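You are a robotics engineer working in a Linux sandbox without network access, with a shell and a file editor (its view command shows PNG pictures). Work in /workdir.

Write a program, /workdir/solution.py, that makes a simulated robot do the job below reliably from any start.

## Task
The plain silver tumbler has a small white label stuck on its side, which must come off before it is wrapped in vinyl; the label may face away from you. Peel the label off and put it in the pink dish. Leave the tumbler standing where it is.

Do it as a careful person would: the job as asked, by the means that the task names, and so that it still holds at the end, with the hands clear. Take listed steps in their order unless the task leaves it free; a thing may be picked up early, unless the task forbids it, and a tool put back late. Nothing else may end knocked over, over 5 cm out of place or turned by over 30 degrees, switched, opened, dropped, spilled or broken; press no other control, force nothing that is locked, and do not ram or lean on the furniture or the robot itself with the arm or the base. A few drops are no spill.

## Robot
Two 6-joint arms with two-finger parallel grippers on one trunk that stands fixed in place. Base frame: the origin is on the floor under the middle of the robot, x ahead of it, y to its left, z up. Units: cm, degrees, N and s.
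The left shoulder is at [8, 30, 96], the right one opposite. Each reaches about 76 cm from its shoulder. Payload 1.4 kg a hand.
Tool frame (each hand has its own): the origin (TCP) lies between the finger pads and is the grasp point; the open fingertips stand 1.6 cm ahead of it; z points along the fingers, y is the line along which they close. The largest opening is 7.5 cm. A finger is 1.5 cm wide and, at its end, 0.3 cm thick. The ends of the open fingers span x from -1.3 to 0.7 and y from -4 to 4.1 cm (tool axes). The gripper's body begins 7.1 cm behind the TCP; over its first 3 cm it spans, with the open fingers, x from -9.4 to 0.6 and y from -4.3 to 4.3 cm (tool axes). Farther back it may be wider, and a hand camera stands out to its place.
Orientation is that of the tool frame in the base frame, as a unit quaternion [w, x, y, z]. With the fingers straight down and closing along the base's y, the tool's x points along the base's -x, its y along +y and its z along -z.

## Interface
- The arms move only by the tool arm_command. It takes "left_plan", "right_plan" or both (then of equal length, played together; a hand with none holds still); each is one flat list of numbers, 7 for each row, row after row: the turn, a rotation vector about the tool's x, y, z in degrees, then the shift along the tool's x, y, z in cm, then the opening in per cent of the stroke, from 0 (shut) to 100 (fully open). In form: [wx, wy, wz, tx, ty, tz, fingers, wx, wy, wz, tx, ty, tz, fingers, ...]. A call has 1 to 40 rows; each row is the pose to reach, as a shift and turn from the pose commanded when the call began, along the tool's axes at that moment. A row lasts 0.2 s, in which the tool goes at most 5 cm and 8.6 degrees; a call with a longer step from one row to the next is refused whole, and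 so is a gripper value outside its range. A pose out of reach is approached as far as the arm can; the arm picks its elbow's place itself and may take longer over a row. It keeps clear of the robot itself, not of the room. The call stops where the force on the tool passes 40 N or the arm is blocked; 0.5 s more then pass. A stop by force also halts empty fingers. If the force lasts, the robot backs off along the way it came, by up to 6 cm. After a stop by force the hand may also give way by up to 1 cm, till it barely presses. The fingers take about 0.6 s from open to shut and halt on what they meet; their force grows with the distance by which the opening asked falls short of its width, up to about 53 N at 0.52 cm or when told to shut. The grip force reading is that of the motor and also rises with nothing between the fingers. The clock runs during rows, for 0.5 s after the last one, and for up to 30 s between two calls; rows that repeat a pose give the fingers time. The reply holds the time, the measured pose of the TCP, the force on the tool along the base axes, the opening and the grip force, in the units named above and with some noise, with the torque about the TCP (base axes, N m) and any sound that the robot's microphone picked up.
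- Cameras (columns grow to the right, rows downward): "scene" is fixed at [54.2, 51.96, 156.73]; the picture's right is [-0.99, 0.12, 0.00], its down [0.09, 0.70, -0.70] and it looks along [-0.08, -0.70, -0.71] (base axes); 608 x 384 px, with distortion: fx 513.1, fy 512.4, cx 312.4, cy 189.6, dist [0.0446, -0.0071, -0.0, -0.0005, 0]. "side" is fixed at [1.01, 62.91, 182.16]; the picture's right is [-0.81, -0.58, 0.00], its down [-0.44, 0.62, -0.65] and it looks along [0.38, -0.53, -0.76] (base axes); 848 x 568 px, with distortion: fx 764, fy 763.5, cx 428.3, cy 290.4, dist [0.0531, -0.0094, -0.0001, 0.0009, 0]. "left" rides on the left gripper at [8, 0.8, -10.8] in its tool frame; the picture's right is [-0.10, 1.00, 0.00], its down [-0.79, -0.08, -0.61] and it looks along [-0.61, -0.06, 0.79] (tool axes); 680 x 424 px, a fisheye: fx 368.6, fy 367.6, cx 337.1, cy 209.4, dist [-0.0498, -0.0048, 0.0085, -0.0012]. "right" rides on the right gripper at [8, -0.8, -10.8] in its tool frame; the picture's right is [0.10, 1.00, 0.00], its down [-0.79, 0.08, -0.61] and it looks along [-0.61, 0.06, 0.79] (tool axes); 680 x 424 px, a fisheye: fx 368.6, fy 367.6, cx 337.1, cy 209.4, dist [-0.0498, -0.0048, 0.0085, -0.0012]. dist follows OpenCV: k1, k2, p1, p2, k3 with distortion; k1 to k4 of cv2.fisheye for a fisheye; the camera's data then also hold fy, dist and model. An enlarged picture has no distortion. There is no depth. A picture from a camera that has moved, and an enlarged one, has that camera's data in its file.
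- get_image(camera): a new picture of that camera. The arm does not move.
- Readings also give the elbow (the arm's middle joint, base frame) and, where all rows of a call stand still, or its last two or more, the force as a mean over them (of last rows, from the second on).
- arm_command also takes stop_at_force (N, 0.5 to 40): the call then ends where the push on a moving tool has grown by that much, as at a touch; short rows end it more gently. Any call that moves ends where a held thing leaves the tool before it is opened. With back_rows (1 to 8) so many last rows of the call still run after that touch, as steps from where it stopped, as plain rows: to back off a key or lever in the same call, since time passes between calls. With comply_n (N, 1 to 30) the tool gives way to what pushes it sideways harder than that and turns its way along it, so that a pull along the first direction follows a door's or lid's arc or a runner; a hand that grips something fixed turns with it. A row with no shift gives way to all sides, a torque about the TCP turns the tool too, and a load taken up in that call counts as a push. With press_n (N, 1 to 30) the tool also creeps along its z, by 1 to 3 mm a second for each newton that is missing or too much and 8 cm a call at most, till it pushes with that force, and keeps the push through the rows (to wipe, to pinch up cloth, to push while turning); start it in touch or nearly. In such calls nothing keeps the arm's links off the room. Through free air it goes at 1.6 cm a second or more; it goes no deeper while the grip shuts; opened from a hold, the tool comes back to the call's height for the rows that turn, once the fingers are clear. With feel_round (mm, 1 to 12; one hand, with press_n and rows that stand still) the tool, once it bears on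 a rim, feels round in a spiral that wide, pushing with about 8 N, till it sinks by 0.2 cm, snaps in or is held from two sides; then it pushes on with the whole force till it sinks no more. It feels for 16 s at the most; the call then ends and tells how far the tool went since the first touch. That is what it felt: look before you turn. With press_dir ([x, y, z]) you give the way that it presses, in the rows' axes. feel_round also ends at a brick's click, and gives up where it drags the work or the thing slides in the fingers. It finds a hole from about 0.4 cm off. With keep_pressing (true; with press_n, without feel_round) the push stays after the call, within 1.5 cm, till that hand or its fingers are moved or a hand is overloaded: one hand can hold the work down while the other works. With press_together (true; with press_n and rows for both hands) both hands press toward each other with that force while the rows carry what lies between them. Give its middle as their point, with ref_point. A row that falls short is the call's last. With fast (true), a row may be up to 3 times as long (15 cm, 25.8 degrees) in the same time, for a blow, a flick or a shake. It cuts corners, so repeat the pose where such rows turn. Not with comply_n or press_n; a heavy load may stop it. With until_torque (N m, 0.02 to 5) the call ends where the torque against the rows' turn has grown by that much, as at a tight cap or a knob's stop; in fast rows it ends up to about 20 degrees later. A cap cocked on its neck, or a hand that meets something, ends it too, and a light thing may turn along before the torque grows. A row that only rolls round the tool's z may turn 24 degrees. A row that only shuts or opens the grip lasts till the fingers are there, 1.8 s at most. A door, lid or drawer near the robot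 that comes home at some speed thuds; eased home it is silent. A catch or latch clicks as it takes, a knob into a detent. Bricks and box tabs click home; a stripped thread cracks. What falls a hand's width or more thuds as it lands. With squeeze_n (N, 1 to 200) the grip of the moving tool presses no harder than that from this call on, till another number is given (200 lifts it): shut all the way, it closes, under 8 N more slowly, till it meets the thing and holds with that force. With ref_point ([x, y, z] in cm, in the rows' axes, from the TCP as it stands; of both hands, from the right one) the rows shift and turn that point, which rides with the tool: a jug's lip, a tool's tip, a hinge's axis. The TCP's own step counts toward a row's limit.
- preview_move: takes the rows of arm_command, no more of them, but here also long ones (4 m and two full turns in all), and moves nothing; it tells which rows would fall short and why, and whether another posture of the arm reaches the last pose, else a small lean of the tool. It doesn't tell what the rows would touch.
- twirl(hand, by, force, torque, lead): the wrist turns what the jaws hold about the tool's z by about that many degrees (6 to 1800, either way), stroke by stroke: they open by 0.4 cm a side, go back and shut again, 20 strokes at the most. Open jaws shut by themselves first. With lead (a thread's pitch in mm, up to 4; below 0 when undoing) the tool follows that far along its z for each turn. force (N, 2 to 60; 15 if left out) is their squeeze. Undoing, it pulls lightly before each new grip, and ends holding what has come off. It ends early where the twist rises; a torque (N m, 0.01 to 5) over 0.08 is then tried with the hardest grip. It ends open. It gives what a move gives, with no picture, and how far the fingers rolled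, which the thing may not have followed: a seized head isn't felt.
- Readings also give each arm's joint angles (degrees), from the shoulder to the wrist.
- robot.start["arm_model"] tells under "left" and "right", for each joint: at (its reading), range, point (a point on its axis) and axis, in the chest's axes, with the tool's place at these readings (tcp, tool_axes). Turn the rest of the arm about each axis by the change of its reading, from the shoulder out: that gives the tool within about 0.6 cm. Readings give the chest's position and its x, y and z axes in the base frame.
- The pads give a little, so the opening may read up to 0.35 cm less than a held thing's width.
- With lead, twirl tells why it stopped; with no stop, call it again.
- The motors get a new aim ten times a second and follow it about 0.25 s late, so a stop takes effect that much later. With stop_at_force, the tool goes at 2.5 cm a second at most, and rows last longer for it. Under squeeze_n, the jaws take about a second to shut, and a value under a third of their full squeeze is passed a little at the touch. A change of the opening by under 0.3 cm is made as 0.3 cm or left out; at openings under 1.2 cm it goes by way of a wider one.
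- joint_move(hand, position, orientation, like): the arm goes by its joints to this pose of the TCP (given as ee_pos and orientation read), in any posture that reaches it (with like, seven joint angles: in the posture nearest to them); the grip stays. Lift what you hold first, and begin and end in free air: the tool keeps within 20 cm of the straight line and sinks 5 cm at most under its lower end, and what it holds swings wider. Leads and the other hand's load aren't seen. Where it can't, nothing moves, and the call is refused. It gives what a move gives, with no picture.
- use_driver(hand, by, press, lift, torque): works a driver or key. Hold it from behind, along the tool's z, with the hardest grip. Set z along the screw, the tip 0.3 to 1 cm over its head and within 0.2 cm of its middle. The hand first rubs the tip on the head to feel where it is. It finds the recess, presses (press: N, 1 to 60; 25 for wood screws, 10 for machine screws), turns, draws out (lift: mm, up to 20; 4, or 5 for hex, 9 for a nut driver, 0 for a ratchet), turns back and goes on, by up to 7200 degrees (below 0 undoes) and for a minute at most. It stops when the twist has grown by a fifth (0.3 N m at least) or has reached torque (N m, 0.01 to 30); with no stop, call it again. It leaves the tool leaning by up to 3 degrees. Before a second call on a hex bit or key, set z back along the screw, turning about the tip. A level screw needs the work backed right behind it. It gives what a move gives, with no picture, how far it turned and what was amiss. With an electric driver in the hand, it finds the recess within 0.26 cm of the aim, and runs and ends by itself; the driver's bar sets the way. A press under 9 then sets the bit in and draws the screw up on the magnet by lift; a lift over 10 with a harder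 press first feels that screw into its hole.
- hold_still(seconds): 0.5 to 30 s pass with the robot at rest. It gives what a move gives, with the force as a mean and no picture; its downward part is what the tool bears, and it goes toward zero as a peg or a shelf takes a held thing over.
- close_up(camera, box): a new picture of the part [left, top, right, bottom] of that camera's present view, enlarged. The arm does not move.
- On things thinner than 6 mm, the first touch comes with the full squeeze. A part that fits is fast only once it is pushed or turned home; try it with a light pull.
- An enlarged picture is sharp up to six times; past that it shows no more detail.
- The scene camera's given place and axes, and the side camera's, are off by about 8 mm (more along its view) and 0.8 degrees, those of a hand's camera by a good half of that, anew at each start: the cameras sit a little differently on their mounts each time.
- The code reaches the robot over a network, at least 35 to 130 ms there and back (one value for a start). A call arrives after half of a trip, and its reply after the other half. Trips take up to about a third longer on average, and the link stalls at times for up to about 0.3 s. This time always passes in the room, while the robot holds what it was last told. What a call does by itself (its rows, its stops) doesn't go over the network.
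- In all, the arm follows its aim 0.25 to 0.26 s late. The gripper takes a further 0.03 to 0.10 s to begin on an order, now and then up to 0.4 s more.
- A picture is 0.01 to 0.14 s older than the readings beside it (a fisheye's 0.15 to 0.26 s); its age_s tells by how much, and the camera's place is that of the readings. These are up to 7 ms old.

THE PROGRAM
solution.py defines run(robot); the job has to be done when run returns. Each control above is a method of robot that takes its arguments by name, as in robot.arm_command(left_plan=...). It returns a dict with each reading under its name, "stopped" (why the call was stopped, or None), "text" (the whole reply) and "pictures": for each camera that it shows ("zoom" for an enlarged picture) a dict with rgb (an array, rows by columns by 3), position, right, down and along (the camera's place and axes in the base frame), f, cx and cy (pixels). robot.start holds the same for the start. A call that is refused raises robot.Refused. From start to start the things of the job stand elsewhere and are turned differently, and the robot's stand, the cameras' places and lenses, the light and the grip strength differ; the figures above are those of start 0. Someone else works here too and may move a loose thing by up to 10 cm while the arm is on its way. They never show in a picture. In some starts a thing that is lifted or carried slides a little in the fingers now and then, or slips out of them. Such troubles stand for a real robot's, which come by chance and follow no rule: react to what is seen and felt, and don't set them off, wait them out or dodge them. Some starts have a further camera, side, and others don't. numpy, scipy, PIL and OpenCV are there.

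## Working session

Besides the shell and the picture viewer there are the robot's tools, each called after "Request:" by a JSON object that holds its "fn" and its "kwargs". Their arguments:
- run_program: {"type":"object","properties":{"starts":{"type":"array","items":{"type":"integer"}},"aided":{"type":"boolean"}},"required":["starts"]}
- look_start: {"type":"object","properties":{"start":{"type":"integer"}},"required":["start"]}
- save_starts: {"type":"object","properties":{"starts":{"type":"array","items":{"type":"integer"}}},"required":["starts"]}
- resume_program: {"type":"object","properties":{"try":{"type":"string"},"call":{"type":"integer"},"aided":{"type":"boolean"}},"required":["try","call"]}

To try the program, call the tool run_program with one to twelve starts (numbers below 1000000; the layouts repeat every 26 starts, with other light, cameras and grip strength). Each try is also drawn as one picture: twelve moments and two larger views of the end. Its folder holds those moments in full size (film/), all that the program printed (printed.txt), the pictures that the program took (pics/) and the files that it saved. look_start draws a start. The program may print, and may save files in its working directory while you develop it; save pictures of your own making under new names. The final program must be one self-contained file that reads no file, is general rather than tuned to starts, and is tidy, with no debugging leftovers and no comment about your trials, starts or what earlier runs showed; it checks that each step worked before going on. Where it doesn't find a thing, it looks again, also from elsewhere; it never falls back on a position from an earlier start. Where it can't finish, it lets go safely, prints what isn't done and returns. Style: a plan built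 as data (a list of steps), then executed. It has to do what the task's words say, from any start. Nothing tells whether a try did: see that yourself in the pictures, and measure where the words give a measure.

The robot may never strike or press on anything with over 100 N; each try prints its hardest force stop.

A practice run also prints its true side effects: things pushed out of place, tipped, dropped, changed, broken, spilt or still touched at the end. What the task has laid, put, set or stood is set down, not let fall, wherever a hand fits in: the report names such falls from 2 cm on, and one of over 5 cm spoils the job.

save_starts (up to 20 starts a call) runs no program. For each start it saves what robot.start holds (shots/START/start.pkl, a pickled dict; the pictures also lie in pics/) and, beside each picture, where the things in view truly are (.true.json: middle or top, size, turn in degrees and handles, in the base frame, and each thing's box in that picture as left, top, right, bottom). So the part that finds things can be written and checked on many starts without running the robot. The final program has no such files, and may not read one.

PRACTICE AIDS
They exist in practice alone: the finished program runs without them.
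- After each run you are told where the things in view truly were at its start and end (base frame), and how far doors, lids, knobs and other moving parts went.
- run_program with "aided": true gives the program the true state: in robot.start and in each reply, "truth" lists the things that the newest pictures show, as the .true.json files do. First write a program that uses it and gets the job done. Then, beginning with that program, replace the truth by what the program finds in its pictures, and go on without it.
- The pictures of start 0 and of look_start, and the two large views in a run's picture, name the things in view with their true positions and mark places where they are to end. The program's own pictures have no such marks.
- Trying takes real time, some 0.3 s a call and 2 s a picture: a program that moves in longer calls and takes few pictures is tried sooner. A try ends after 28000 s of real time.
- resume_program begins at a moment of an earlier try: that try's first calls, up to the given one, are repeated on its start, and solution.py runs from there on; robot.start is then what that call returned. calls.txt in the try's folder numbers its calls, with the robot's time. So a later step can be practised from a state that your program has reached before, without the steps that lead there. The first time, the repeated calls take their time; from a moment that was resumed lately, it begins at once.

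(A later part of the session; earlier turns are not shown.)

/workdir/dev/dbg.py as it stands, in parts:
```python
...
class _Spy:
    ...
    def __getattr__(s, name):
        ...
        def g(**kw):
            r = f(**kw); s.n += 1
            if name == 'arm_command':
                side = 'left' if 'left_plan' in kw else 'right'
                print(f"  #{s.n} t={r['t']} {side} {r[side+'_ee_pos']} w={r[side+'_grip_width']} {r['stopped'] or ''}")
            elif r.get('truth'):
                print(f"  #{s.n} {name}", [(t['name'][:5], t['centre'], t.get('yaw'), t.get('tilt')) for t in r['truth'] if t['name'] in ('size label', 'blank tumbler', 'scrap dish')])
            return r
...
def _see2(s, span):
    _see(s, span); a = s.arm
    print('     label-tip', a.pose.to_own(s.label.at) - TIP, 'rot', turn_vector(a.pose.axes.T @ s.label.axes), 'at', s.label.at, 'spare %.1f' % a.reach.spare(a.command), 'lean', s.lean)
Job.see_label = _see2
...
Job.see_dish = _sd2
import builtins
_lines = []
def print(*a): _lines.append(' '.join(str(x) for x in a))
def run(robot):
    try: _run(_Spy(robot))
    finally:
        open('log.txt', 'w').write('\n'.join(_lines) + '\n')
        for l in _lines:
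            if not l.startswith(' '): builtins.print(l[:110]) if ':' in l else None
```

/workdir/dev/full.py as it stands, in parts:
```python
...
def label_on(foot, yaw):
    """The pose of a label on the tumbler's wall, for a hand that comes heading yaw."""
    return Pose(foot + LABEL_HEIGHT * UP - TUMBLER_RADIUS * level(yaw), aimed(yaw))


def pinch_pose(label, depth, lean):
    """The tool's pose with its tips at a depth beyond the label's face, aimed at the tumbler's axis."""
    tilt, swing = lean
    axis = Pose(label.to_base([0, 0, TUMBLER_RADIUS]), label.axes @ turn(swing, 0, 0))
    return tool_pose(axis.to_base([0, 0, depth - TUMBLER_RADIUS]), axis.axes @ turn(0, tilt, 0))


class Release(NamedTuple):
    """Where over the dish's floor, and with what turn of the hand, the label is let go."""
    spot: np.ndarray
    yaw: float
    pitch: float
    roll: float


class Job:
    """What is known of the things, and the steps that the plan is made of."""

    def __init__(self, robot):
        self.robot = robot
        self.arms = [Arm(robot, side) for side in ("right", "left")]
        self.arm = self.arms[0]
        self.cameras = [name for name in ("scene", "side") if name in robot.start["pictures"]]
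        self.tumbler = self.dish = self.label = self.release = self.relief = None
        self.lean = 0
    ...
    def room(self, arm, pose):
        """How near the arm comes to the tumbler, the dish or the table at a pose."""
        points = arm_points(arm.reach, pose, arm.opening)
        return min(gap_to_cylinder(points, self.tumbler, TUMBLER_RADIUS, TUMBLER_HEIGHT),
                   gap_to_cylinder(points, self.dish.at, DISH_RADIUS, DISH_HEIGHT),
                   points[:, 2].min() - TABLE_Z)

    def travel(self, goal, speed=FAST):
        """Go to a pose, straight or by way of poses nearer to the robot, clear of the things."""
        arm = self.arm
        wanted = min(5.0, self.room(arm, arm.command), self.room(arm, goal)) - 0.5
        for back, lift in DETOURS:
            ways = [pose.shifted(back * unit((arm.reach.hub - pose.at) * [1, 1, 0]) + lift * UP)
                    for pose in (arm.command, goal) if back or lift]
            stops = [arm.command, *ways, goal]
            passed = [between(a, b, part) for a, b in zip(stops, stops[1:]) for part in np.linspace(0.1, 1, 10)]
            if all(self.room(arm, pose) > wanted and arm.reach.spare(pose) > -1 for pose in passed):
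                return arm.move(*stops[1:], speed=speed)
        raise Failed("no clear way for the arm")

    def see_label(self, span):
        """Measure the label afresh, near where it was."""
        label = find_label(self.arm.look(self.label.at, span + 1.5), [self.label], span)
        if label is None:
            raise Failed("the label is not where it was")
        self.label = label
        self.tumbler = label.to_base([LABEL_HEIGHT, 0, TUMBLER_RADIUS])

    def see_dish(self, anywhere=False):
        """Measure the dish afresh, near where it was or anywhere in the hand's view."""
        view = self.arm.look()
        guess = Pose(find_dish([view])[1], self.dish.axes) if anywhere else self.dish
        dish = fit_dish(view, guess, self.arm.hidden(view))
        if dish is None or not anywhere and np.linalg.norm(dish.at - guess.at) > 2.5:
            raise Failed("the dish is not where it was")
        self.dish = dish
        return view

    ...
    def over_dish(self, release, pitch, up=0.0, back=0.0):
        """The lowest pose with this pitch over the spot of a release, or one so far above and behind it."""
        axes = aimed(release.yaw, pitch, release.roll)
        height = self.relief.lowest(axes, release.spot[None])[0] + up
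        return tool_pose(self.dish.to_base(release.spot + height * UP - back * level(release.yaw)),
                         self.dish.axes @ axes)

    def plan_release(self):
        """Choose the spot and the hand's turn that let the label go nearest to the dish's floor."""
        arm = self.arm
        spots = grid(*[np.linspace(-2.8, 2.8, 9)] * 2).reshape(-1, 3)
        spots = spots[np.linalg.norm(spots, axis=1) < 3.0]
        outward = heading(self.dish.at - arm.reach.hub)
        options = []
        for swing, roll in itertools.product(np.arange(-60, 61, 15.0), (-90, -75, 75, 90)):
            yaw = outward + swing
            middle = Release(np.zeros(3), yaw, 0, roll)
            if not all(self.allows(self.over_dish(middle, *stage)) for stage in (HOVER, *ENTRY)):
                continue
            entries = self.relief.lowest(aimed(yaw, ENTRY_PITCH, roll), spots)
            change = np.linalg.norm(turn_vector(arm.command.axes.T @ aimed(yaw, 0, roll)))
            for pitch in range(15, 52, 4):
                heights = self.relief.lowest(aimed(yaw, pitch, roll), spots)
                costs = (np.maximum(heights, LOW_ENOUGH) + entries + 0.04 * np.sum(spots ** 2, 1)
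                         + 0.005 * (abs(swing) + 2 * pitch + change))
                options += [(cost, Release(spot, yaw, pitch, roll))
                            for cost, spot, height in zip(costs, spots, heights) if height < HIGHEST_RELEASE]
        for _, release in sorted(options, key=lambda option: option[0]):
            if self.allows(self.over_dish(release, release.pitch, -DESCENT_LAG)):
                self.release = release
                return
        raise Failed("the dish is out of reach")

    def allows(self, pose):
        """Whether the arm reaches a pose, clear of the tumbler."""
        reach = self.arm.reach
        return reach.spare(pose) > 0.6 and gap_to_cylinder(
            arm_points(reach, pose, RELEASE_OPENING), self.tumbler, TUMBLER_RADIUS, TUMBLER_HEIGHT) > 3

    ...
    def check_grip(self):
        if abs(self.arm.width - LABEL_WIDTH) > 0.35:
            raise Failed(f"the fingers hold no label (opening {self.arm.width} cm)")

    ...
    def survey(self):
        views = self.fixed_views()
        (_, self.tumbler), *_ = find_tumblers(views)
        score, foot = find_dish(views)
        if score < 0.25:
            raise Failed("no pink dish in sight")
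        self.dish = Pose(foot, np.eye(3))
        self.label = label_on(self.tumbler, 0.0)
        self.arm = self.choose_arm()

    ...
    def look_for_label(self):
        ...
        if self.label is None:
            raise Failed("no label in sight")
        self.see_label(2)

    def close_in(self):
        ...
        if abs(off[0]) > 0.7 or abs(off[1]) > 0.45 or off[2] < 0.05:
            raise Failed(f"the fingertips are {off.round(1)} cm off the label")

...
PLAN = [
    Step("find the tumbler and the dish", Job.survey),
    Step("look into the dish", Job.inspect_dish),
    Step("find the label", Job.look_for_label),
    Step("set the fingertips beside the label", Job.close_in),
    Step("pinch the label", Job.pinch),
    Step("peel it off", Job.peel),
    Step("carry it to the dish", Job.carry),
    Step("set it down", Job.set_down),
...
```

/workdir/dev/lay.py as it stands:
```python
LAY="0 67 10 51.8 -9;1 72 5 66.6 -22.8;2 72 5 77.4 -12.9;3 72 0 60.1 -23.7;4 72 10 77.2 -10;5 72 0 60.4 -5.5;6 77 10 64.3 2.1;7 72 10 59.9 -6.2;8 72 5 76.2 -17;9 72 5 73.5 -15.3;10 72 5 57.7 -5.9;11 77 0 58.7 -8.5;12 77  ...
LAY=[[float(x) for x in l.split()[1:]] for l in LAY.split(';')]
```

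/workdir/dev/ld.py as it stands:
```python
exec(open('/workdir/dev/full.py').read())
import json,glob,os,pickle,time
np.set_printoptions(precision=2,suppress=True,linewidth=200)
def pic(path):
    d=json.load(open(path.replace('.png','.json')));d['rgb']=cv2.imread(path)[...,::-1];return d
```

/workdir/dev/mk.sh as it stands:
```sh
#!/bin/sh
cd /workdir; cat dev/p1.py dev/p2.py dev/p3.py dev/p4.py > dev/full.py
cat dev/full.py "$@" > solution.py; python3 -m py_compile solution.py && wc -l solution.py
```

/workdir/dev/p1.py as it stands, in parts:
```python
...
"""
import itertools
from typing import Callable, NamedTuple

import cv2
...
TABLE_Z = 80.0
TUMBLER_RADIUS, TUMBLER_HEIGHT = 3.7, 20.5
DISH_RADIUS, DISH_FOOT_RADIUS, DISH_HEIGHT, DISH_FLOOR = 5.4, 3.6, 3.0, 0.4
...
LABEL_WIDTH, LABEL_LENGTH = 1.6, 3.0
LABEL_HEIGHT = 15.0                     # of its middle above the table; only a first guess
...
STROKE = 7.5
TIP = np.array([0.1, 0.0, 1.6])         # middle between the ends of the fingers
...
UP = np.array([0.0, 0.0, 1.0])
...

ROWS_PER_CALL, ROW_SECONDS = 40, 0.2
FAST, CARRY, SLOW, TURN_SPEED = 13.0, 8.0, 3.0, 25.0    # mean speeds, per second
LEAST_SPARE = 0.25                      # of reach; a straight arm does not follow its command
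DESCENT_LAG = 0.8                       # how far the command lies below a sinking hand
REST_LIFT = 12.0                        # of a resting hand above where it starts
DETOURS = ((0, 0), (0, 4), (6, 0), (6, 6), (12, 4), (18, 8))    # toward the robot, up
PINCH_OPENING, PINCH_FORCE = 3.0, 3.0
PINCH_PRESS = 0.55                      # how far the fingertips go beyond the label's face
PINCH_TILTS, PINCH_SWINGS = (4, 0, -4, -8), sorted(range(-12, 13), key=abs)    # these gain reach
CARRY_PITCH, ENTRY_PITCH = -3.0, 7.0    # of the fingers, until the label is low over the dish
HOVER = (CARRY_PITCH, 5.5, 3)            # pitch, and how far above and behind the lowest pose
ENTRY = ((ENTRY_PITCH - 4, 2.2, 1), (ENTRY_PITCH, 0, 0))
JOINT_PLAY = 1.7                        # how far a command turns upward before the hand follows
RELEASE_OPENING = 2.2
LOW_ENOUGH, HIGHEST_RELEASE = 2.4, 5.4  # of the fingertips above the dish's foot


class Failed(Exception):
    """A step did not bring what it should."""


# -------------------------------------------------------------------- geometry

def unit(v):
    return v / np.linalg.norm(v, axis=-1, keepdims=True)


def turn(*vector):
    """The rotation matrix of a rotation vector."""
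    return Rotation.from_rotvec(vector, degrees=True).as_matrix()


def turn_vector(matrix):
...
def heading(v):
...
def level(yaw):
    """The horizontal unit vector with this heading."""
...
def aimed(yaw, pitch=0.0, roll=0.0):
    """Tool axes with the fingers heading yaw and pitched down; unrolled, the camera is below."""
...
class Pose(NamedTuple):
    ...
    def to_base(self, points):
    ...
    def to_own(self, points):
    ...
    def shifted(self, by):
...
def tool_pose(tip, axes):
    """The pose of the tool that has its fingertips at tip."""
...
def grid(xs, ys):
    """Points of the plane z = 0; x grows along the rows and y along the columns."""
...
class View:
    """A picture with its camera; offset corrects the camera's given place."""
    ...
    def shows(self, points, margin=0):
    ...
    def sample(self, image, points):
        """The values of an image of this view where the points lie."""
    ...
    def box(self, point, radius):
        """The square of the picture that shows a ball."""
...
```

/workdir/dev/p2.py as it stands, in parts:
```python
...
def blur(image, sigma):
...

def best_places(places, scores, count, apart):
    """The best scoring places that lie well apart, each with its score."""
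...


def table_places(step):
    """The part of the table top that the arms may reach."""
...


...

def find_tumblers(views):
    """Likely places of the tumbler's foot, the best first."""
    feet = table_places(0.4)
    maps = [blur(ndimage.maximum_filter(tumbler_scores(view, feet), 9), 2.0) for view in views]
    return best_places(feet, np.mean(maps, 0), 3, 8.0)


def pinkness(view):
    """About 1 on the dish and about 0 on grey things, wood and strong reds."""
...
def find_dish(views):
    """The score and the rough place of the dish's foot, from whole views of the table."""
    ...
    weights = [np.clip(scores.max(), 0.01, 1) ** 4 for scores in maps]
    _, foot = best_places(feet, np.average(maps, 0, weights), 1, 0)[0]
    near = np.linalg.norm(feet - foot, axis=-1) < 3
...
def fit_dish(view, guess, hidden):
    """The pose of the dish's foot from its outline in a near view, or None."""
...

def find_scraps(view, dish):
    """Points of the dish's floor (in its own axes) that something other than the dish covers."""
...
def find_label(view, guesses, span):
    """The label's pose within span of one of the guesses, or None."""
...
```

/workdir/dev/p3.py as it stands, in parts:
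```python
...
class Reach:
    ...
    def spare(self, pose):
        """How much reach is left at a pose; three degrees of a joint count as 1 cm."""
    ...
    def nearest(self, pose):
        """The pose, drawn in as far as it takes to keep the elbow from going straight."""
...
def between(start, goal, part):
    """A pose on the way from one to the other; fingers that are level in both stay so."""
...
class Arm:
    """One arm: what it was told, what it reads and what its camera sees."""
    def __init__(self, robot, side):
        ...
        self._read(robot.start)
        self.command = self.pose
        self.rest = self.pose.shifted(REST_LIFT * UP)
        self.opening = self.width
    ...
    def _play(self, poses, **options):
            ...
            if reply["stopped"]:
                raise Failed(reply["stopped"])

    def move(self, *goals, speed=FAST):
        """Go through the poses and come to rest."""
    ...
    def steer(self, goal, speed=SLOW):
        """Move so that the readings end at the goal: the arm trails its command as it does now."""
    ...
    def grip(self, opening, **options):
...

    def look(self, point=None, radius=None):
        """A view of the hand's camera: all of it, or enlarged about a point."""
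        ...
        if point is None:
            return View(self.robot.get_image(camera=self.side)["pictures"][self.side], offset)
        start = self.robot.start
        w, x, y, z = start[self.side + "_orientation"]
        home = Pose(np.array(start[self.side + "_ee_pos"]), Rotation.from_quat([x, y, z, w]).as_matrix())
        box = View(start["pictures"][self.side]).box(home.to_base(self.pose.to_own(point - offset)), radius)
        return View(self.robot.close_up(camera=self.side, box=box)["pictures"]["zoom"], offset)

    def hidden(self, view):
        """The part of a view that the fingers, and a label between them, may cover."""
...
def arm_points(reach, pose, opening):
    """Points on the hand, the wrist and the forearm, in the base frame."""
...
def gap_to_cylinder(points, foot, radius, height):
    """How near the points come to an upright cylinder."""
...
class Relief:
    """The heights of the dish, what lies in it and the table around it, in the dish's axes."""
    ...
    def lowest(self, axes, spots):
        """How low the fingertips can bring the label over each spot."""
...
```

View /workdir/pics/m.png

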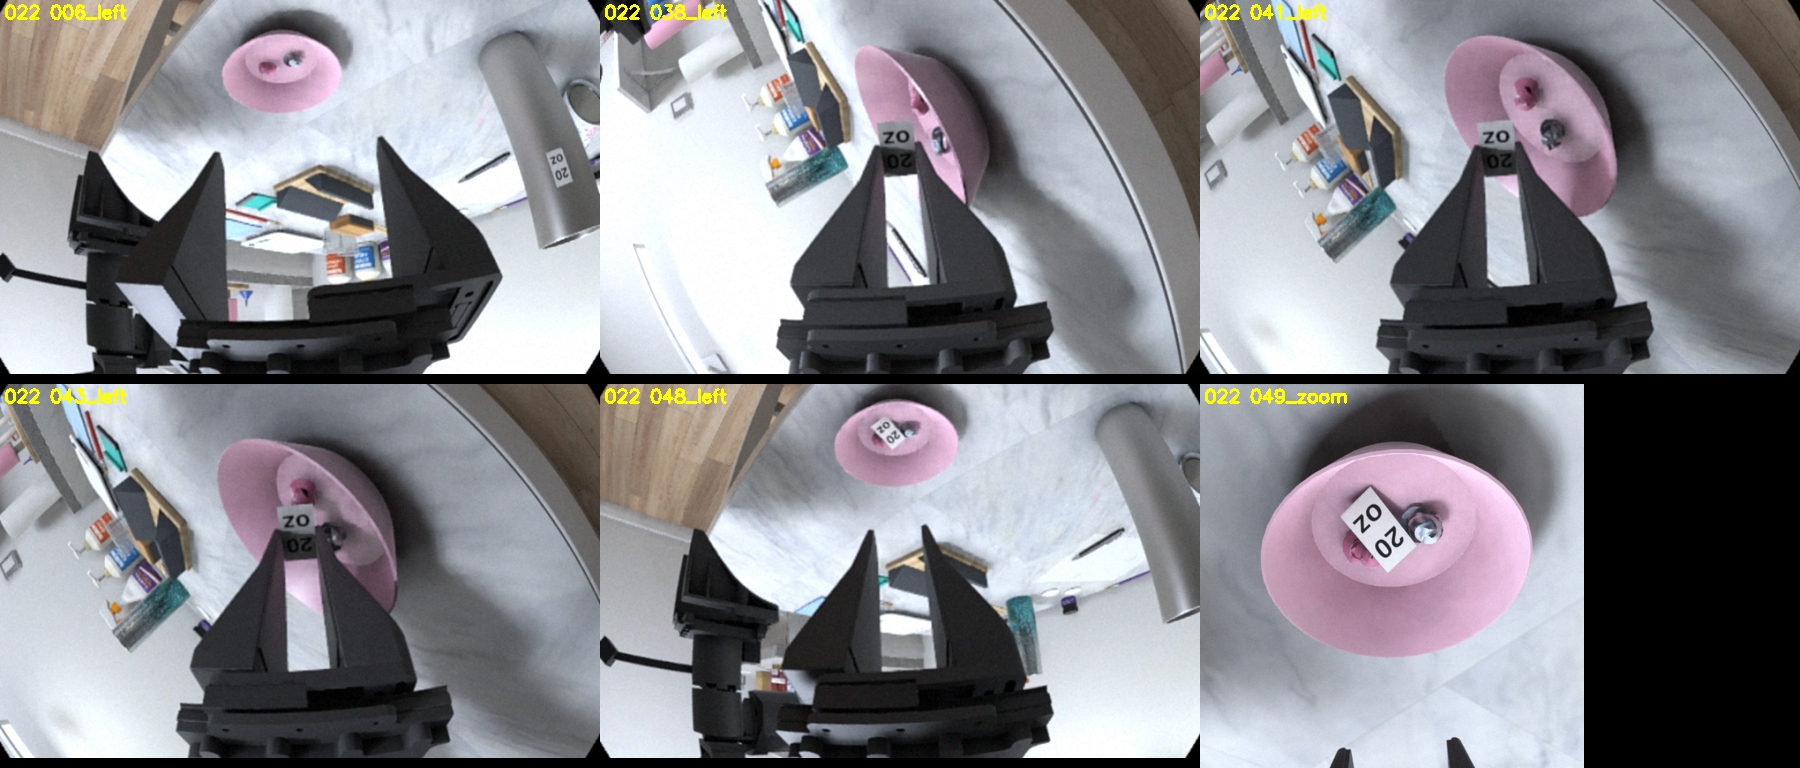

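```bash
cd /workdir && cp dev/p4.py dev/p4_old.py && python3 - <<'E'
p=open('dev/p1.py').read()
a=p.index('ROWS_PER_CALL, ROW_SECONDS');b=p.index('# -------------------------------------------------------------------- geometry')
p=p[:a]+'''ROWS_PER_CALL, ROW_SECONDS = 40, 0.2
FAST, CARRY, SLOW, TURN_SPEED = 13.0, 8.0, 3.0, 25.0    # mean speeds, per second
LEAST_SPARE = 0.25                      # of reach; a straight arm does not follow its command
DESCENT_LAG = 0.8                       # how far the command lies below a sinking hand
JOINT_PLAY = 1.7                        # how far a command turns upward before the hand follows
REST_LIFT = 12.0                        # of a resting hand above where it starts
DETOURS = ((0, 0), (0, 4), (6, 0), (6, 6), (12, 4), (18, 8))    # toward the robot, up
VANTAGES = (0, 15, -15, 45, -45, 75, -75)                       # round the tumbler

PINCH_OPENING, PINCH_FORCE = 3.0, 3.0
PINCH_PRESS = 0.55                      # how far the fingertips go beyond the label's face
# Tilt and swing of the fingers, which gain reach, and the spare reach that each has to leave.
PINCH_LEANS = {**{(tilt, 0): 1.2 for tilt in (4, 0, -4)},
               **{(-8, swing): 0.4 for swing in sorted(range(-9, 10), key=abs)}}

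# The pinch is shallow, so the fingers stay level until the label is low over the dish.
# A stage is their pitch, and how far they are above and behind their lowest pose at that pitch.
HOVER, APPROACH, ENTRY = (-3.0, 5.5, 3.0), (3.0, 2.2, 1.0), (7.0, 0.0, 0.0)
RELEASE_OPENING = 2.2
LOW_ENOUGH, HIGHEST_RELEASE = 2.4, 5.4  # of the fingertips above the dish's foot


class Failed(Exception):
    """A step did not bring what it should."""


class Lost(Failed):
    """The label is not in the fingers."""


'''+p[b:]
p=p.replace("import itertools\n","import itertools\nfrom collections import Counter\n")
open('dev/p1.py','w').write(p)

p=open('dev/p2.py').read()
p=p.replace('''def find_scraps(view, dish):''','''def shows_dish(view, dish, hidden):
    """Whether the view is pink where the dish's wall should be."""
    wall = dish.to_base((DISH_RADIUS - 1) * level(np.arange(0, 360, 10.0)) + (DISH_HEIGHT - 0.7) * UP)
    wall = wall[view.shows(wall) & (view.sample(hidden.astype(np.float32), wall) == 0)]
    return np.sum(view.sample(pinkness(view), wall) > 0.5) > 0.7 * len(wall)


def white_area(view, dish):
    """How much of what is seen through the dish's opening is about as pale as paper."""
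    step = 0.1
    opening = grid(*[np.arange(-DISH_RADIUS, DISH_RADIUS, step)] * 2)
    within = np.linalg.norm(opening, axis=-1) < DISH_RADIUS - 0.4
    red, green = (view.sample(np.log(blur(view.rgb[..., c], 1.5) + 6), dish.to_base(opening + DISH_HEIGHT * UP))
                  for c in (0, 1))
    pale = (red - green < np.median((red - green)[within]) - 0.1) & (green > np.median(green[within]) - 0.25)
    return np.sum(pale & within) * step ** 2


def find_scraps(view, dish):''')
open('dev/p2.py','w').write(p)

p=open('dev/p3.py').read()
p=p.replace('''        self.command = self.pose
        self.rest =''','''        self.command = self.home = self.pose
        self.home_view = View(robot.start["pictures"][side])
        self.rest =''')
a=p.index('        start = self.robot.start\n');b=p.index('        return View(self.robot.close_up')
p=p[:a]+'        box = self.home_view.box(self.home.to_base(self.pose.to_own(point - offset)), radius)\n'+p[b:]
p=p.replace('''                raise Failed(reply["stopped"])''','''                raise (Lost if "left the tool" in reply["stopped"] else Failed)(reply["stopped"])''')
p=p.replace('''    def look(self, point=None''','''    def holds_label(self):
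        return self.opening == 0 and abs(self.width - LABEL_WIDTH) < 0.35

    def outward(self, point):
        """The heading from the shoulder to a point."""
        return heading(point - self.reach.hub)

    def look(self, point=None''')
if not p.endswith('\n'): p+='\n'
p+='\n'
open('dev/p3.py','w').write(p)
E
cat > dev/p4.py <<'E'

# --------------------------------------------------------------------- the job

def label_on(foot, yaw):
    """The pose of a label on the tumbler's wall, for a hand that comes heading yaw."""
    return Pose(foot + LABEL_HEIGHT * UP - TUMBLER_RADIUS * level(yaw), aimed(yaw))


def pinch_pose(label, depth, lean):
    """The tool's pose with its tips at a depth beyond the label's face, aimed at the tumbler's axis."""
    tilt, swing = lean
    axis = Pose(label.to_base([0, 0, TUMBLER_RADIUS]), label.axes @ turn(swing, 0, 0))
    return tool_pose(axis.to_base([0, 0, depth - TUMBLER_RADIUS]), axis.axes @ turn(0, tilt, 0))


class Release(NamedTuple):
    """Where over the dish's floor, and with what turn of the hand, the label is let go."""
    spot: np.ndarray
    yaw: float
    pitch: float
    roll: float


class Job:
    """What is known of the things, and the steps that the plan is made of."""

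    def __init__(self, robot):
        self.robot = robot
        self.arms = [Arm(robot, side) for side in ("right", "left")]
        self.arm = self.arms[0]
        self.cameras = [name for name in ("scene", "side") if name in robot.start["pictures"]]
        self.tumbler = self.dish = self.label = self.release = self.relief = self.white_before = None
        self.attempt = 0                # how often the present step was begun before

    # -- getting about

    def room(self, pose):
        """How near the arm comes to the tumbler, the dish or the table at a pose."""
        points = arm_points(self.arm.reach, pose, self.arm.opening)
        return min(gap_to_cylinder(points, self.tumbler, TUMBLER_RADIUS, TUMBLER_HEIGHT),
                   gap_to_cylinder(points, self.dish.at, DISH_RADIUS, DISH_HEIGHT),
                   points[:, 2].min() - TABLE_Z)

    def travel(self, goal, speed=FAST):
        """Go to a pose, straight or by way of poses nearer to the robot, clear of the things."""
        arm = self.arm
        wanted = min(5.0, self.room(arm.command), self.room(goal)) - 0.5
        for back, lift in DETOURS:
            ways = [pose.shifted(lift * UP - back * level(arm.outward(pose.at)))
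                    for pose in (arm.command, goal) if back or lift]
            stops = [arm.command, *ways, goal]
            passed = [between(a, b, part) for a, b in zip(stops, stops[1:]) for part in np.linspace(0.1, 1, 10)]
            if all(self.room(pose) > wanted and arm.reach.spare(pose) > -2 for pose in passed):
                return arm.move(*stops[1:], speed=speed)
        raise Failed("no clear way for the arm")

    def get_clear(self):
        """Take the fingers off the tumbler or out of the dish."""
        arm = self.arm
        if self.tumbler is None or arm.command is arm.home:
            return
        if arm.opening < PINCH_OPENING and not arm.holds_label():
            arm.grip(PINCH_OPENING)
        tip = arm.pose.to_base(TIP)
        if tip[2] < TABLE_Z + 9:
            arm.move(arm.reach.nearest(arm.command.shifted(5 * UP)), speed=SLOW)
        elif gap_to_cylinder(tip[None], self.tumbler, TUMBLER_RADIUS, TUMBLER_HEIGHT) < 4:
            arm.move(arm.command.shifted(-8 * arm.command.axes[:, 2]), speed=SLOW)

    def park(self):
        """Bring the hand over the place where it started, unless it never left."""
        if self.arm.command is not self.arm.home:
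            self.travel(self.arm.rest)

    def use(self, arm):
        """Go on with this arm."""
        if arm is not self.arm:
            self.park()
            self.arm = arm
        if arm.command is arm.home:
            arm.move(arm.rest)

    # -- seeing

    def fixed_views(self):
        return [View(self.robot.get_image(camera=name)["pictures"][name]) for name in self.cameras]

    def all_views(self):
        """Views of the table from the fixed cameras and, raised out of their way, from the hands."""
        views = []
        for arm in sorted(self.arms, key=lambda other: other is not self.arm):
            turned = aimed(-np.sign(arm.home.at[1]) * 30, *((HOVER[0], 90) if arm.holds_label() else (60, 0)))
            lookout = Pose(arm.rest.at + 5 * UP + (15 * turned[:, 2] if arm.holds_label() else 0), turned)
            if arm is self.arm and arm.command is not arm.home and self.dish is not None:
                self.travel(lookout, speed=CARRY)
            else:
                arm.move(arm.rest, lookout)
            views.append(arm.look())
        return views + self.fixed_views()

    def locate_dish(self, views):
        score, foot = find_dish(views)
        if score < 0.25:
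            raise Failed("no pink dish in sight")
        self.dish = Pose(foot, np.eye(3))

    def see_dish(self):
        """Measure the dish with the hand's camera."""
        view = self.arm.look()
        dish = fit_dish(view, Pose(find_dish([view])[1], np.eye(3)), self.arm.hidden(view))
        if dish is None:
            raise Failed("the hand does not see the dish")
        self.dish = dish
        return view

    def look_into_dish(self):
        """Bring the camera steeply over the dish, measure it and take an enlarged view."""
        arm = self.arm
        turns = itertools.product(arm.outward(self.dish.at) + np.array([0, -25, 25]), (60, 50, 40, 30))
        poses = [tool_pose(self.dish.at + DISH_HEIGHT * UP - 14 * axes[:, 2], axes)
                 for axes in itertools.starmap(aimed, turns)]
        self.travel(max(poses, key=lambda pose: min(arm.reach.spare(pose), self.room(pose) - 4, 1)))
        self.see_dish()
        return arm.look(self.dish.to_base(2 * UP), DISH_RADIUS + 1.5)

    def see_label(self, span):
        """Measure the label afresh, near where it was."""
        label = find_label(self.arm.look(self.label.at, span + 1.5), [self.label], span)
        if label is None:
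            raise Failed("the label is not where it was")
        self.label = label
        self.tumbler = label.to_base([LABEL_HEIGHT, 0, TUMBLER_RADIUS])

    def spot_label(self, arm, yaw):
        """Look at the tumbler with a hand that heads yaw; tell whether it has found the label."""
        facing = label_on(self.tumbler, yaw)
        vantage = Pose(facing.to_base([-5, 0, -22]), facing.axes @ turn(0, 35, 0))
        if arm.reach.spare(vantage) < 0.5:
            return False
        self.use(arm)
        arm.opening = STROKE
        self.travel(vantage)
        if arm.camera_error is None:
            arm.camera_error = camera_error(arm.look(arm.pose.to_base(TIP), 5.5), arm.pose, arm.width)
        guesses = [label_on(self.tumbler, yaw + swing) for swing in (0, -25, 25, -50, 50)]
        label = find_label(arm.look(facing.at, 10), guesses, 8)
        if label is None:
            self.tumbler = find_tumbler(self.fixed_views())
            return False
        self.label = label
        self.see_label(2)
        return arm.camera_error is not None

    def check_grip(self):
        if not self.arm.holds_label():
            raise Lost(f"the fingers hold no label (opening {self.arm.width} cm)")

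    # -- choosing the arm and its poses

    def merit(self, arm):
        """How well an arm reaches both the label and the dish."""
        outward = arm.outward(self.dish.at)
        over_dish, in_dish = (arm.reach.spare(tool_pose(self.dish.at + height * UP, aimed(outward, pitch, 90)))
                              for height, pitch in ((10, HOVER[0]), (2, 30)))
        at_label = arm.reach.spare(tool_pose(self.label.at, self.label.axes))
        return min(2.5 * (at_label + 1.5), over_dish + 5, in_dish)

    def best_lean(self):
        """The least lean of the fingers that reaches the label; later attempts ask for more reach."""
        spares = {lean: self.arm.reach.spare(pinch_pose(self.label, PINCH_PRESS, lean).shifted(-DESCENT_LAG * UP))
                  for lean in PINCH_LEANS}
        enough = [lean for lean, wanted in PINCH_LEANS.items() if spares[lean] > wanted + 0.4 * self.attempt]
        if max(spares.values()) < -1.5:
            raise Failed("the label is out of reach")
        return enough[0] if enough else max(spares, key=spares.get)

    def over_dish(self, release, pitch, up=0.0, back=0.0):
        """The lowest pose with this pitch over the spot of a release, or one so far above and behind it."""
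        axes = aimed(release.yaw, pitch, release.roll)
        height = self.relief.lowest(axes, release.spot[None])[0] + up
        return tool_pose(self.dish.to_base(release.spot + height * UP - back * level(release.yaw)),
                         self.dish.axes @ axes)

    def allows(self, pose):
        """Whether the arm reaches a pose, clear of the tumbler."""
        reach = self.arm.reach
        return reach.spare(pose) > 0.6 and gap_to_cylinder(
            arm_points(reach, pose, RELEASE_OPENING), self.tumbler, TUMBLER_RADIUS, TUMBLER_HEIGHT) > 3

    def plan_release(self):
        """Choose the spot and the hand's turn that let the label go nearest to the dish's floor."""
        spots = grid(*[np.linspace(-2.8, 2.8, 9)] * 2).reshape(-1, 3)
        spots = spots[np.linalg.norm(spots, axis=1) < 3.0]
        options = []
        for swing, roll in itertools.product(np.arange(-60, 61, 15.0), (-90, -75, 75, 90)):
            yaw = self.arm.outward(self.dish.at) + swing
            middle = Release(np.zeros(3), yaw, 0, roll)
            if not all(self.allows(self.over_dish(middle, *stage)) for stage in (HOVER, APPROACH, ENTRY)):
                continue
            entries = self.relief.lowest(aimed(yaw, ENTRY[0], roll), spots)
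            change = np.linalg.norm(turn_vector(self.arm.command.axes.T @ aimed(yaw, 0, roll)))
            for pitch in range(15, 52, 4):
                heights = self.relief.lowest(aimed(yaw, pitch, roll), spots)
                costs = (np.maximum(heights, LOW_ENOUGH) + entries + 0.04 * np.sum(spots ** 2, 1)
                         + 0.005 * (abs(swing) + 2 * pitch + change))
                options += [(cost, Release(spot, yaw, pitch, roll))
                            for cost, spot, height in zip(costs, spots, heights) if height < HIGHEST_RELEASE]
        for _, release in sorted(options, key=lambda option: option[0]):
            if self.allows(self.over_dish(release, release.pitch, -DESCENT_LAG)):
                self.release = release
                return
        raise Failed("the dish is out of reach")

    # -- the steps

    def survey(self):
        views = self.all_views() if self.attempt else self.fixed_views()
        self.tumbler = find_tumbler(views)
        self.label = label_on(self.tumbler, 0.0)
        self.locate_dish(views)

    def inspect_dish(self):
        self.use(max(self.arms, key=self.merit))
        view = self.look_into_dish()
        self.relief = Relief(find_scraps(view, self.dish))
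        self.white_before = white_area(view, self.dish)

    def look_for_label(self):
        first = heading(self.label.axes[:, 2])
        for swing in VANTAGES:
            self.label = label_on(self.tumbler, first + swing)
            if self.spot_label(self.arm if abs(swing) < 30 else max(self.arms, key=self.merit), first + swing):
                break
        else:
            raise Failed("no label in sight")
        best, yaw = max(self.arms, key=self.merit), heading(self.label.axes[:, 2])
        if self.merit(best) > self.merit(self.arm) + 3 and self.merit(self.arm) < 0:
            if not any(self.spot_label(best, yaw + swing) for swing in VANTAGES[:3]):
                raise Failed("the other hand does not see the label")
        self.plan_release()

    def close_in(self):
        arm = self.arm
        arm.opening = PINCH_OPENING
        self.travel(pinch_pose(self.label, -10, self.best_lean()))
        self.see_label(3)
        lean = self.best_lean()
        arm.opening += 2 * TUMBLER_RADIUS * abs(np.sin(np.radians(lean[1])))
        arm.steer(pinch_pose(self.label, -5, lean), speed=5)
        self.see_label(1.5)
        for depth, speed in ((-2.5, SLOW), (-0.9, SLOW), (PINCH_PRESS, 1.5)):
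            arm.steer(tool_pose(pinch_pose(self.label, depth, lean).to_base(TIP), arm.pose.axes), speed)
            self.see_label(1)
        off = pinch_pose(self.label, 0, lean).to_own(arm.pose.to_base(TIP)) - TIP
        if abs(off[0]) > 0.7 or abs(off[1]) > 0.45 or off[2] < 0.05:
            raise Failed(f"the fingertips are {off.round(1)} cm off the label")

    def pinch(self):
        self.arm.grip(0.0, squeeze_n=PINCH_FORCE)
        self.check_grip()

    def peel(self):
        arm = self.arm
        away = -self.label.axes[:, 2]
        arm.move(arm.command.shifted(3 * away), speed=1.2)
        arm.move(arm.command.shifted(6 * away), speed=SLOW)
        self.check_grip()

    def carry(self):
        if self.attempt:
            self.locate_dish(self.all_views())
        for _ in range(3):
            expected = self.dish.at
            self.plan_release()
            self.travel(self.over_dish(self.release, *HOVER), speed=CARRY)
            self.check_grip()
            self.see_dish()
            if np.linalg.norm(self.dish.at - expected) < 2.5:
                return
        raise Failed("the dish keeps moving")

    def set_down(self):
        arm, release = self.arm, self.release
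        arm.steer(self.over_dish(release, *APPROACH))
        view = arm.look()
        if not shows_dish(view, self.dish, arm.hidden(view)):
            raise Failed("the dish is not where it was")
        arm.steer(self.over_dish(release, *ENTRY))
        arm.move(arm.command.shifted(JOINT_PLAY * UP))
        for stage in (((ENTRY[0] + release.pitch) / 2, 0.5), (release.pitch, 0.4), (release.pitch, 0)):
            arm.steer(self.over_dish(release, *stage))
        self.check_grip()
        arm.grip(RELEASE_OPENING)
        arm.move(arm.reach.nearest(arm.command.shifted(5 * UP)), speed=SLOW)

    def check_dish(self):
        if self.attempt:
            self.locate_dish(self.all_views())
        if white_area(self.look_into_dish(), self.dish) < self.white_before + 0.7:
            raise Failed("the label is not seen in the dish")

    def check_tumbler(self):
        views = self.all_views() if self.attempt else self.fixed_views()
        if np.linalg.norm((find_tumbler(views) - self.tumbler)[:2]) > 5:
            raise Failed("the tumbler is not seen standing in its place")

    def let_go(self):
        """Lay a label that is still held on the table, and take the hand away."""
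        arm = self.arm
        if arm.holds_label():
            spots = [self.tumbler * [1, 1, 0] + (TABLE_Z + 2.5) * UP - 16 * level(yaw) for yaw in range(-90, 91, 15)]
            poses = [tool_pose(spot, aimed(arm.outward(spot), 45, roll)) for spot in spots for roll in (-90, 90)]
            low = max(poses, key=lambda pose: min(arm.reach.spare(pose), self.room(pose.shifted(UP)), 3))
            self.travel(low.shifted(8 * UP), speed=CARRY)
            arm.steer(low)
            arm.grip(RELEASE_OPENING)
            self.get_clear()
        self.park()


class Step(NamedTuple):
    name: str
    action: Callable
    tries: int                  # how often it may fail before the job is given up
    if_failed: Callable         # the action of the step to go on from
    if_lost: Callable = None    # the same where the label has left the fingers


PLAN = [
    Step("find the tumbler and the dish", Job.survey, 3, Job.survey),
    Step("look into the dish", Job.inspect_dish, 3, Job.survey),
    Step("find the label", Job.look_for_label, 2, Job.survey),
    Step("set the fingertips beside the label", Job.close_in, 5, Job.look_for_label),
    Step("pinch the label", Job.pinch, 4, Job.look_for_label),
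    Step("peel it off", Job.peel, 4, Job.peel, Job.look_for_label),
    Step("carry it to the dish", Job.carry, 4, Job.carry, Job.check_dish),
    Step("set it down in the dish", Job.set_down, 4, Job.carry, Job.check_dish),
    Step("see that it lies in the dish", Job.check_dish, 2, Job.check_dish),
    Step("take the hand away", Job.park, 2, Job.park),
    Step("see that the tumbler stands", Job.check_tumbler, 2, Job.check_tumbler),
]


def trouble_in(action, job):
    """Do an action; return what went wrong in it, or None."""
    try:
        action(job)
    except (Failed, job.robot.Refused) as trouble:
        print(f"  trouble: {trouble}")
        return trouble


def run(robot):
    job = Job(robot)
    begun, failed = Counter(), Counter()
    index = 0
    while index < len(PLAN):
        step = PLAN[index]
        print(step.name)
        job.attempt = begun[step]
        begun[step] += 1
        trouble = trouble_in(step.action, job)
        if trouble is None:
            index += 1
            continue
        failed[step] += 1
        trouble_in(Job.get_clear, job)
        if failed[step] == step.tries:
            trouble_in(Job.let_go, job)
            print("Not done:", "; ".join(step.name for step in PLAN[index:]))
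            return
        resume = step.if_lost if isinstance(trouble, Lost) and step.if_lost else step.if_failed
        index = [step.action for step in PLAN].index(resume)
    print("Done: the label lies in the pink dish and the tumbler stands where it was.")
E
python3 - <<'E'
p=open('/workdir/dev/p2.py').read()
a=p.index('def best_places');b=p.index('def table_places')
p=p[:a]+'''def best_place(places, scores):
    return places[np.unravel_index(np.argmax(scores), scores.shape)]


'''+p[b:]
p=p.replace('''def find_tumblers(views):
    """Likely places of the tumbler's foot, the best first."""''','''def find_tumbler(views):
    """The likeliest place of the tumbler's foot."""''').replace("return best_places(feet, np.mean(maps, 0), 3, 8.0)","return best_place(feet, np.mean(maps, 0))")
p=p.replace("_, foot = best_places(feet, np.average(maps, 0, weights), 1, 0)[0]","foot = best_place(feet, np.average(maps, 0, weights))")
open('/workdir/dev/p2.py','w').write(p)
p=open('/workdir/dev/dbg.py').read()
p=p.replace(", 'lean', s.lean)",")")
p=p.replace("import builtins","""_bl = Job.best_lean
def _bl2(s):
    r = _bl(s); print('     lean', r, s.arm.side); return r
Job.best_lean = _bl2
_wa = white_area
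def white_area(v, d):
    r = _wa(v, d); print('     white %.2f' % r); return r
_ce = camera_error
def camera_error(*a):
    r = _ce(*a); print('     camera error', r); return r
import builtins""")
p=p.replace("""            if not l.startswith(' '): builtins.print(l[:110]) if ':' in l else None""","""            if l.startswith(('  trouble', 'Not done')): builtins.print(l[:110])""")
p=p.replace("""{r['stopped'] or ''}")""","""{r['stopped'] or ''}", [(t['name'][:5], t['centre']) for t in r.get('truth') or () if t['name'] == 'size label'])""")
open('/workdir/dev/dbg.py','w').write(p)
E
dev/mk.sh dev/dbg.py; cat > dev/t13.py <<'E'
exec(open('/workdir/dev/ld.py').read());exec(open('dev/lay.py').read())
for i in range(40):
    s=pickle.load(open(f'shots/{i}/start.pkl','rb'));L=LAY[i%26];o=[]
    for cams in (('scene',),('scene','side')):
        if not all(c in s['pictures'] for c in cams): continue
        vs=[View(s['pictures'][c]) for c in cams];t=find_tumbler(vs);sc,d=find_dish(vs)
        o.append('T %.1f D %.1f (%.2f)'%(np.linalg.norm(t[:2]-L[:2]),np.linalg.norm(d[:2]-L[2:]),sc))
    print(i,*o,end=' | ' if i%2==0 else '\n')
E
python3 dev/t13.py
```

```text
1078 solution.py
0 T 1.4 D 1.6 (0.89) T 1.0 D 1.0 (0.90) | 1 T 0.4 D 0.3 (0.92) T 0.8 D 0.9 (0.95)
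2 T 1.1 D 0.4 (0.92) T 0.6 D 0.4 (0.92) | 3 T 1.5 D 0.7 (0.66) T 1.1 D 0.6 (0.95)
4 T 2.1 D 2.4 (0.92) T 1.0 D 1.3 (0.94) | 5 T 1.5 D 1.0 (0.92) T 1.0 D 1.0 (0.92)
6 T 1.5 D 1.4 (0.94) T 1.0 D 0.9 (0.94) | 7 T 5.0 D 3.5 (0.87) T 0.7 D 0.9 (0.93)
8 T 0.9 D 1.2 (0.95) T 0.8 D 1.2 (0.95) | 9 T 0.9 D 1.0 (0.90) T 0.6 D 0.5 (0.90)
10 T 1.6 D 1.6 (0.93) T 0.4 D 0.7 (0.95) | 11 T 1.5 D 0.9 (0.94) T 0.6 D 0.3 (0.94)
12 T 1.0 D 0.7 (0.95) T 0.2 D 0.1 (0.95) | 13 T 0.2 D 0.5 (0.92) T 0.7 D 0.7 (0.92)
14 T 3.0 D 3.3 (0.92) T 1.4 D 1.3 (0.95) | 15 T 0.6 D 0.5 (0.91) T 0.2 D 0.5 (0.94)
16 T 5.2 D 4.9 (0.92) T 2.0 D 1.4 (0.94) | 17 T 1.3 D 0.9 (0.91) T 0.6 D 0.5 (0.94)
18 T 3.4 D 2.8 (0.96) T 2.2 D 2.1 (0.96) | 19 T 4.7 D 3.9 (0.96) T 2.9 D 2.3 (0.96)
20 T 1.1 D 0.9 (0.94) T 1.0 D 1.0 (0.95) | 21 T 1.2 D 0.7 (0.92) T 0.4 D 0.4 (0.94)
22 T 3.1 D 3.4 (0.88) T 1.3 D 0.9 (0.95) | 23 T 2.4 D 2.8 (0.92) T 1.9 D 2.4 (0.93)
24 T 3.2 D 2.7 (0.91) T 2.1 D 2.7 (0.91) | 25 T 1.2 D 1.6 (0.93) T 0.4 D 0.4 (0.94)
26 T 3.1 D 2.6 (0.91) T 0.6 D 1.2 (0.91) | 27 T 0.9 D 0.3 (0.95) T 0.8 D 0.2 (0.95)
28 T 1.3 D 0.4 (0.94) T 0.4 D 0.4 (0.94) | 29 T 2.7 D 3.2 (0.88) T 1.0 D 1.8 (0.90)
30 T 1.2 D 1.3 (0.94) T 1.1 D 1.0 (0.94) | 31 T 2.5 D 2.3 (0.94) T 1.6 D 1.6 (0.95)
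32 T 2.8 D 2.9 (0.94) T 2.0 D 1.7 (0.95) | 33 T 2.0 D 1.9 (0.94) T 0.7 D 0.7 (0.95)
34 T 1.2 D 1.2 (0.94) T 0.4 D 0.3 (0.95) | 35 T 2.4 D 2.4 (0.95) T 1.2 D 1.3 (0.95)
36 T 2.8 D 2.1 (0.81) T 1.2 D 0.2 (0.86) | 37 T 2.6 D 3.4 (0.91) T 1.5 D 1.5 (0.91)
38 T 3.0 D 3.2 (0.91) T 1.2 D 1.3 (0.94) | 39 T 2.5 D 4.3 (0.64) T 1.2 D 1.2 (0.92)
```

```bash
cd /workdir && python3 - <<'E'
p=open('dev/p4.py').read()
p=p.replace("""        self.tumbler = self.dish = self.label = self.release = self.relief = self.white_before = None
""","""        self.tumbler = self.tumbler_from_afar = self.label = None
        self.dish = self.relief = self.white_before = self.release = None
""")
p=p.replace("            self.tumbler = find_tumbler(self.fixed_views())\n","            self.tumbler = self.tumbler_from_afar = find_tumbler(self.fixed_views())\n")
p=p.replace("        self.tumbler = find_tumbler(views)\n","        self.tumbler = self.tumbler_from_afar = find_tumbler(views)\n")
p=p.replace("""        views = self.all_views() if self.attempt else self.fixed_views()
        if np.linalg.norm((find_tumbler(views) - self.tumbler)[:2]) > 5:
""","""        seen = find_tumbler(self.all_views() if self.attempt else self.fixed_views())
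        if all(np.linalg.norm((seen - place)[:2]) > 4 for place in (self.tumbler, self.tumbler_from_afar)):
""")
open('dev/p4.py','w').write(p)
E
dev/mk.sh dev/dbg.py
```

```text
1079 solution.py
```

Request:
{"fn": "run_program", "kwargs": {"starts": [5,23,2,14,11,25], "aided": true}}

```text
start 5: the program ran to its end; ended at 67 s after 44 calls; force stops 0; side effects: none; picture: runs/023_start5/film.png
truly, at the start (base frame, cm): size label middle [68.3, 0.0, 95.0], turned -90.0 degrees; scrap dish middle [60.4, -5.5, 81.5], turned -87.0 degrees; vinyl wad middle [60.5, -7.0, 81.1], turned -87.0 degrees; vinyl wad middle [60.4, -4.4, 81.0], turned -87.0 degrees; resin ball middle [80.2, 37.9, 82.3], turned -90.0 degrees; blank tumbler middle [72.0, 0.0, 90.2], turned -180.0 degrees
truly, at the end (base frame, cm): size label middle [58.9, -6.7, 80.4], turned -33.0 degrees; scrap dish middle [60.4, -5.5, 81.5], turned -87.0 degrees; vinyl wad middle [60.5, -7.0, 81.1], turned -87.0 degrees; vinyl wad middle [60.4, -4.4, 81.0], turned -87.0 degrees; blank tumbler middle [72.0, 0.0, 90.2], turned -180.0 degrees; resin ball middle [80.2, 37.9, 82.3], turned -90.0 degrees
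truly, parts that move: weeding pen button slides from 0 (shut) to 5 (open) mm: -0 at the start, -0 to -0 on the way, -0 at the end

start 23: the program ran to its end; ended at 67 s after 40 calls; force stops 0; side effects: none; picture: runs/023_start23/film.png
truly, at the start (base frame, cm): size label middle [73.3, 5.0, 95.0], turned -90.0 degrees; scrap dish middle [71.3, -24.0, 81.5], turned 16.0 degrees; vinyl wad middle [70.2, -24.2, 81.0], turned 16.0 degrees; vinyl wad middle [72.7, -23.6, 81.1], turned 16.0 degrees; blank tumbler middle [77.0, 5.0, 90.2], turned -180.0 degrees
truly, at the end (base frame, cm): size label middle [72.4, -25.8, 80.4], turned 21.0 degrees; scrap dish middle [71.3, -24.0, 81.5], turned 16.0 degrees; vinyl wad middle [70.2, -24.2, 81.0], turned 16.0 degrees; vinyl wad middle [72.7, -23.6, 81.1], turned 16.0 degrees; blank tumbler middle [77.0, 5.0, 90.2], turned -180.0 degrees
truly, parts that move: weeding pen button slides from 0 (shut) to 5 (open) mm: -0 at the start, -0 to -0 on the way, -0 at the end

start 2: the program ran to its end; ended at 82 s after 48 calls; force stops 0; side effects: size label was let fall 3 cm into its place; picture: runs/023_start2/film.png
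truly, at the start (base frame, cm): size label middle [68.3, 5.0, 95.0], turned -90.0 degrees; scrap dish middle [77.4, -12.9, 81.5], turned 147.0 degrees; blank tumbler middle [72.0, 5.0, 90.2], turned -180.0 degrees; vinyl wad middle [76.1, -12.1, 81.1], turned 147.0 degrees; vinyl wad middle [78.3, -13.6, 81.0], turned 147.0 degrees; resin ball middle [80.2, 42.9, 82.3], turned -90.0 degrees; vinyl squeegee middle [79.0, -45.1, 80.5], turned -82.0 degrees
truly, at the end (base frame, cm): size label middle [75.8, -13.9, 80.4], turned -131.0 degrees; scrap dish middle [77.4, -12.9, 81.5], turned 147.0 degrees; blank tumbler middle [72.0, 5.0, 90.2], turned -180.0 degrees; vinyl wad middle [76.1, -12.1, 81.1], turned 147.0 degrees
truly, parts that move: weeding pen button slides from 0 (shut) to 5 (open) mm: -0 at the start, -0 to -0 on the way, -0 at the end
  trouble: the label is not seen in the dish
  trouble: the label is not seen in the dish
Not done: see that it lies in the dish; take the hand away; see that the tumbler stands

start 14: the program ran to its end; ended at 103 s after 70 calls; force stops 0; side effects: size label was dropped, not set down; size label was let fall 13 cm into its place; picture: runs/023_start14/film.png
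truly, at the start (base frame, cm): size label middle [73.3, 5.0, 95.0], turned -90.0 degrees; scrap dish middle [79.7, -12.1, 81.5], turned 161.0 degrees; vinyl wad middle [78.3, -11.6, 81.1], turned 161.0 degrees; blank tumbler middle [77.0, 5.0, 90.2], turned -180.0 degrees
truly, at the end (base frame, cm): size label middle [71.8, 5.7, 80.0], turned -96.0 degrees; scrap dish middle [79.7, -12.1, 81.5], turned 161.0 degrees
truly, parts that move: weeding pen button slides from 0 (shut) to 5 (open) mm: -0 at the start, -0 to -0 on the way, -0 at the end
  trouble: the fingers hold no label (opening 0.0 cm)
  trouble: no label in sight
  trouble: no label in sight
Not done: find the label; set the fingertips beside the label; pinch the label; peel it off; carry it to the d

start 11: the program ran to its end; ended at 75 s after 46 calls; force stops 0; side effects: none; picture: runs/023_start11/film.png
truly, at the start (base frame, cm): size label middle [73.3, 0.0, 95.0], turned -90.0 degrees; scrap dish middle [58.7, -8.5, 81.5], turned -152.0 degrees; vinyl wad middle [57.4, -9.2, 81.1], turned -152.0 degrees; vinyl wad middle [59.7, -8.0, 81.0], turned -152.0 degrees
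truly, at the end (base frame, cm): size label middle [58.0, -7.1, 80.4], turned 150.0 degrees; scrap dish middle [58.7, -8.5, 81.5], turned -152.0 degrees; vinyl wad middle [57.4, -9.2, 81.1], turned -152.0 degrees; vinyl wad middle [59.7, -8.0, 81.0], turned -152.0 degrees

start 25: the program ran to its end; ended at 70 s after 40 calls; force stops 0; side effects: none; picture: runs/023_start25/film.png
truly, at the start (base frame, cm): size label middle [63.3, 5.0, 95.0], turned -90.0 degrees; scrap dish middle [50.4, -13.0, 81.5], turned 156.0 degrees; vinyl wad middle [49.0, -12.4, 81.1], turned 156.0 degrees; vinyl wad middle [51.4, -13.5, 81.0], turned 156.0 degrees; blank tumbler middle [67.0, 5.0, 90.2], turned -180.0 degrees; resin ball middle [75.2, 42.9, 82.3], turned -90.0 degrees; vinyl squeegee middle [74.0, -45.1, 80.5], turned -82.0 degrees; tumbler cradle middle [79.5, -32.0, 82.1], turned -90.0 degrees; vinyl overhang middle [79.2, 15.1, 83.6], its own corners [[78.7, 15.2, 80.0], [78.7, 15.2, 80.0], [79.6, 14.9, 80.0], [79.6, 14.9, 80.0]], 39% lying open; eye bolt middle [80.0, 43.4, 80.8], turned 100.0 degrees
truly, at the end (base frame, cm): size label middle [49.8, -10.8, 80.6], turned -91.0 degrees; scrap dish middle [50.4, -13.0, 81.5], turned 156.0 degrees; vinyl wad middle [49.0, -12.4, 81.1], turned 156.0 degrees; vinyl wad middle [51.4, -13.5, 81.0], turned 156.0 degrees; vinyl squeegee middle [74.0, -45.1, 80.5], turned -82.0 degrees; blank tumbler middle [67.0, 5.0, 90.2], turned -179.0 degrees; tumbler cradle middle [79.5, -32.0, 82.1], turned -90.0 degrees; resin ball middle [75.2, 42.9, 82.3], turned -90.0 degrees
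```

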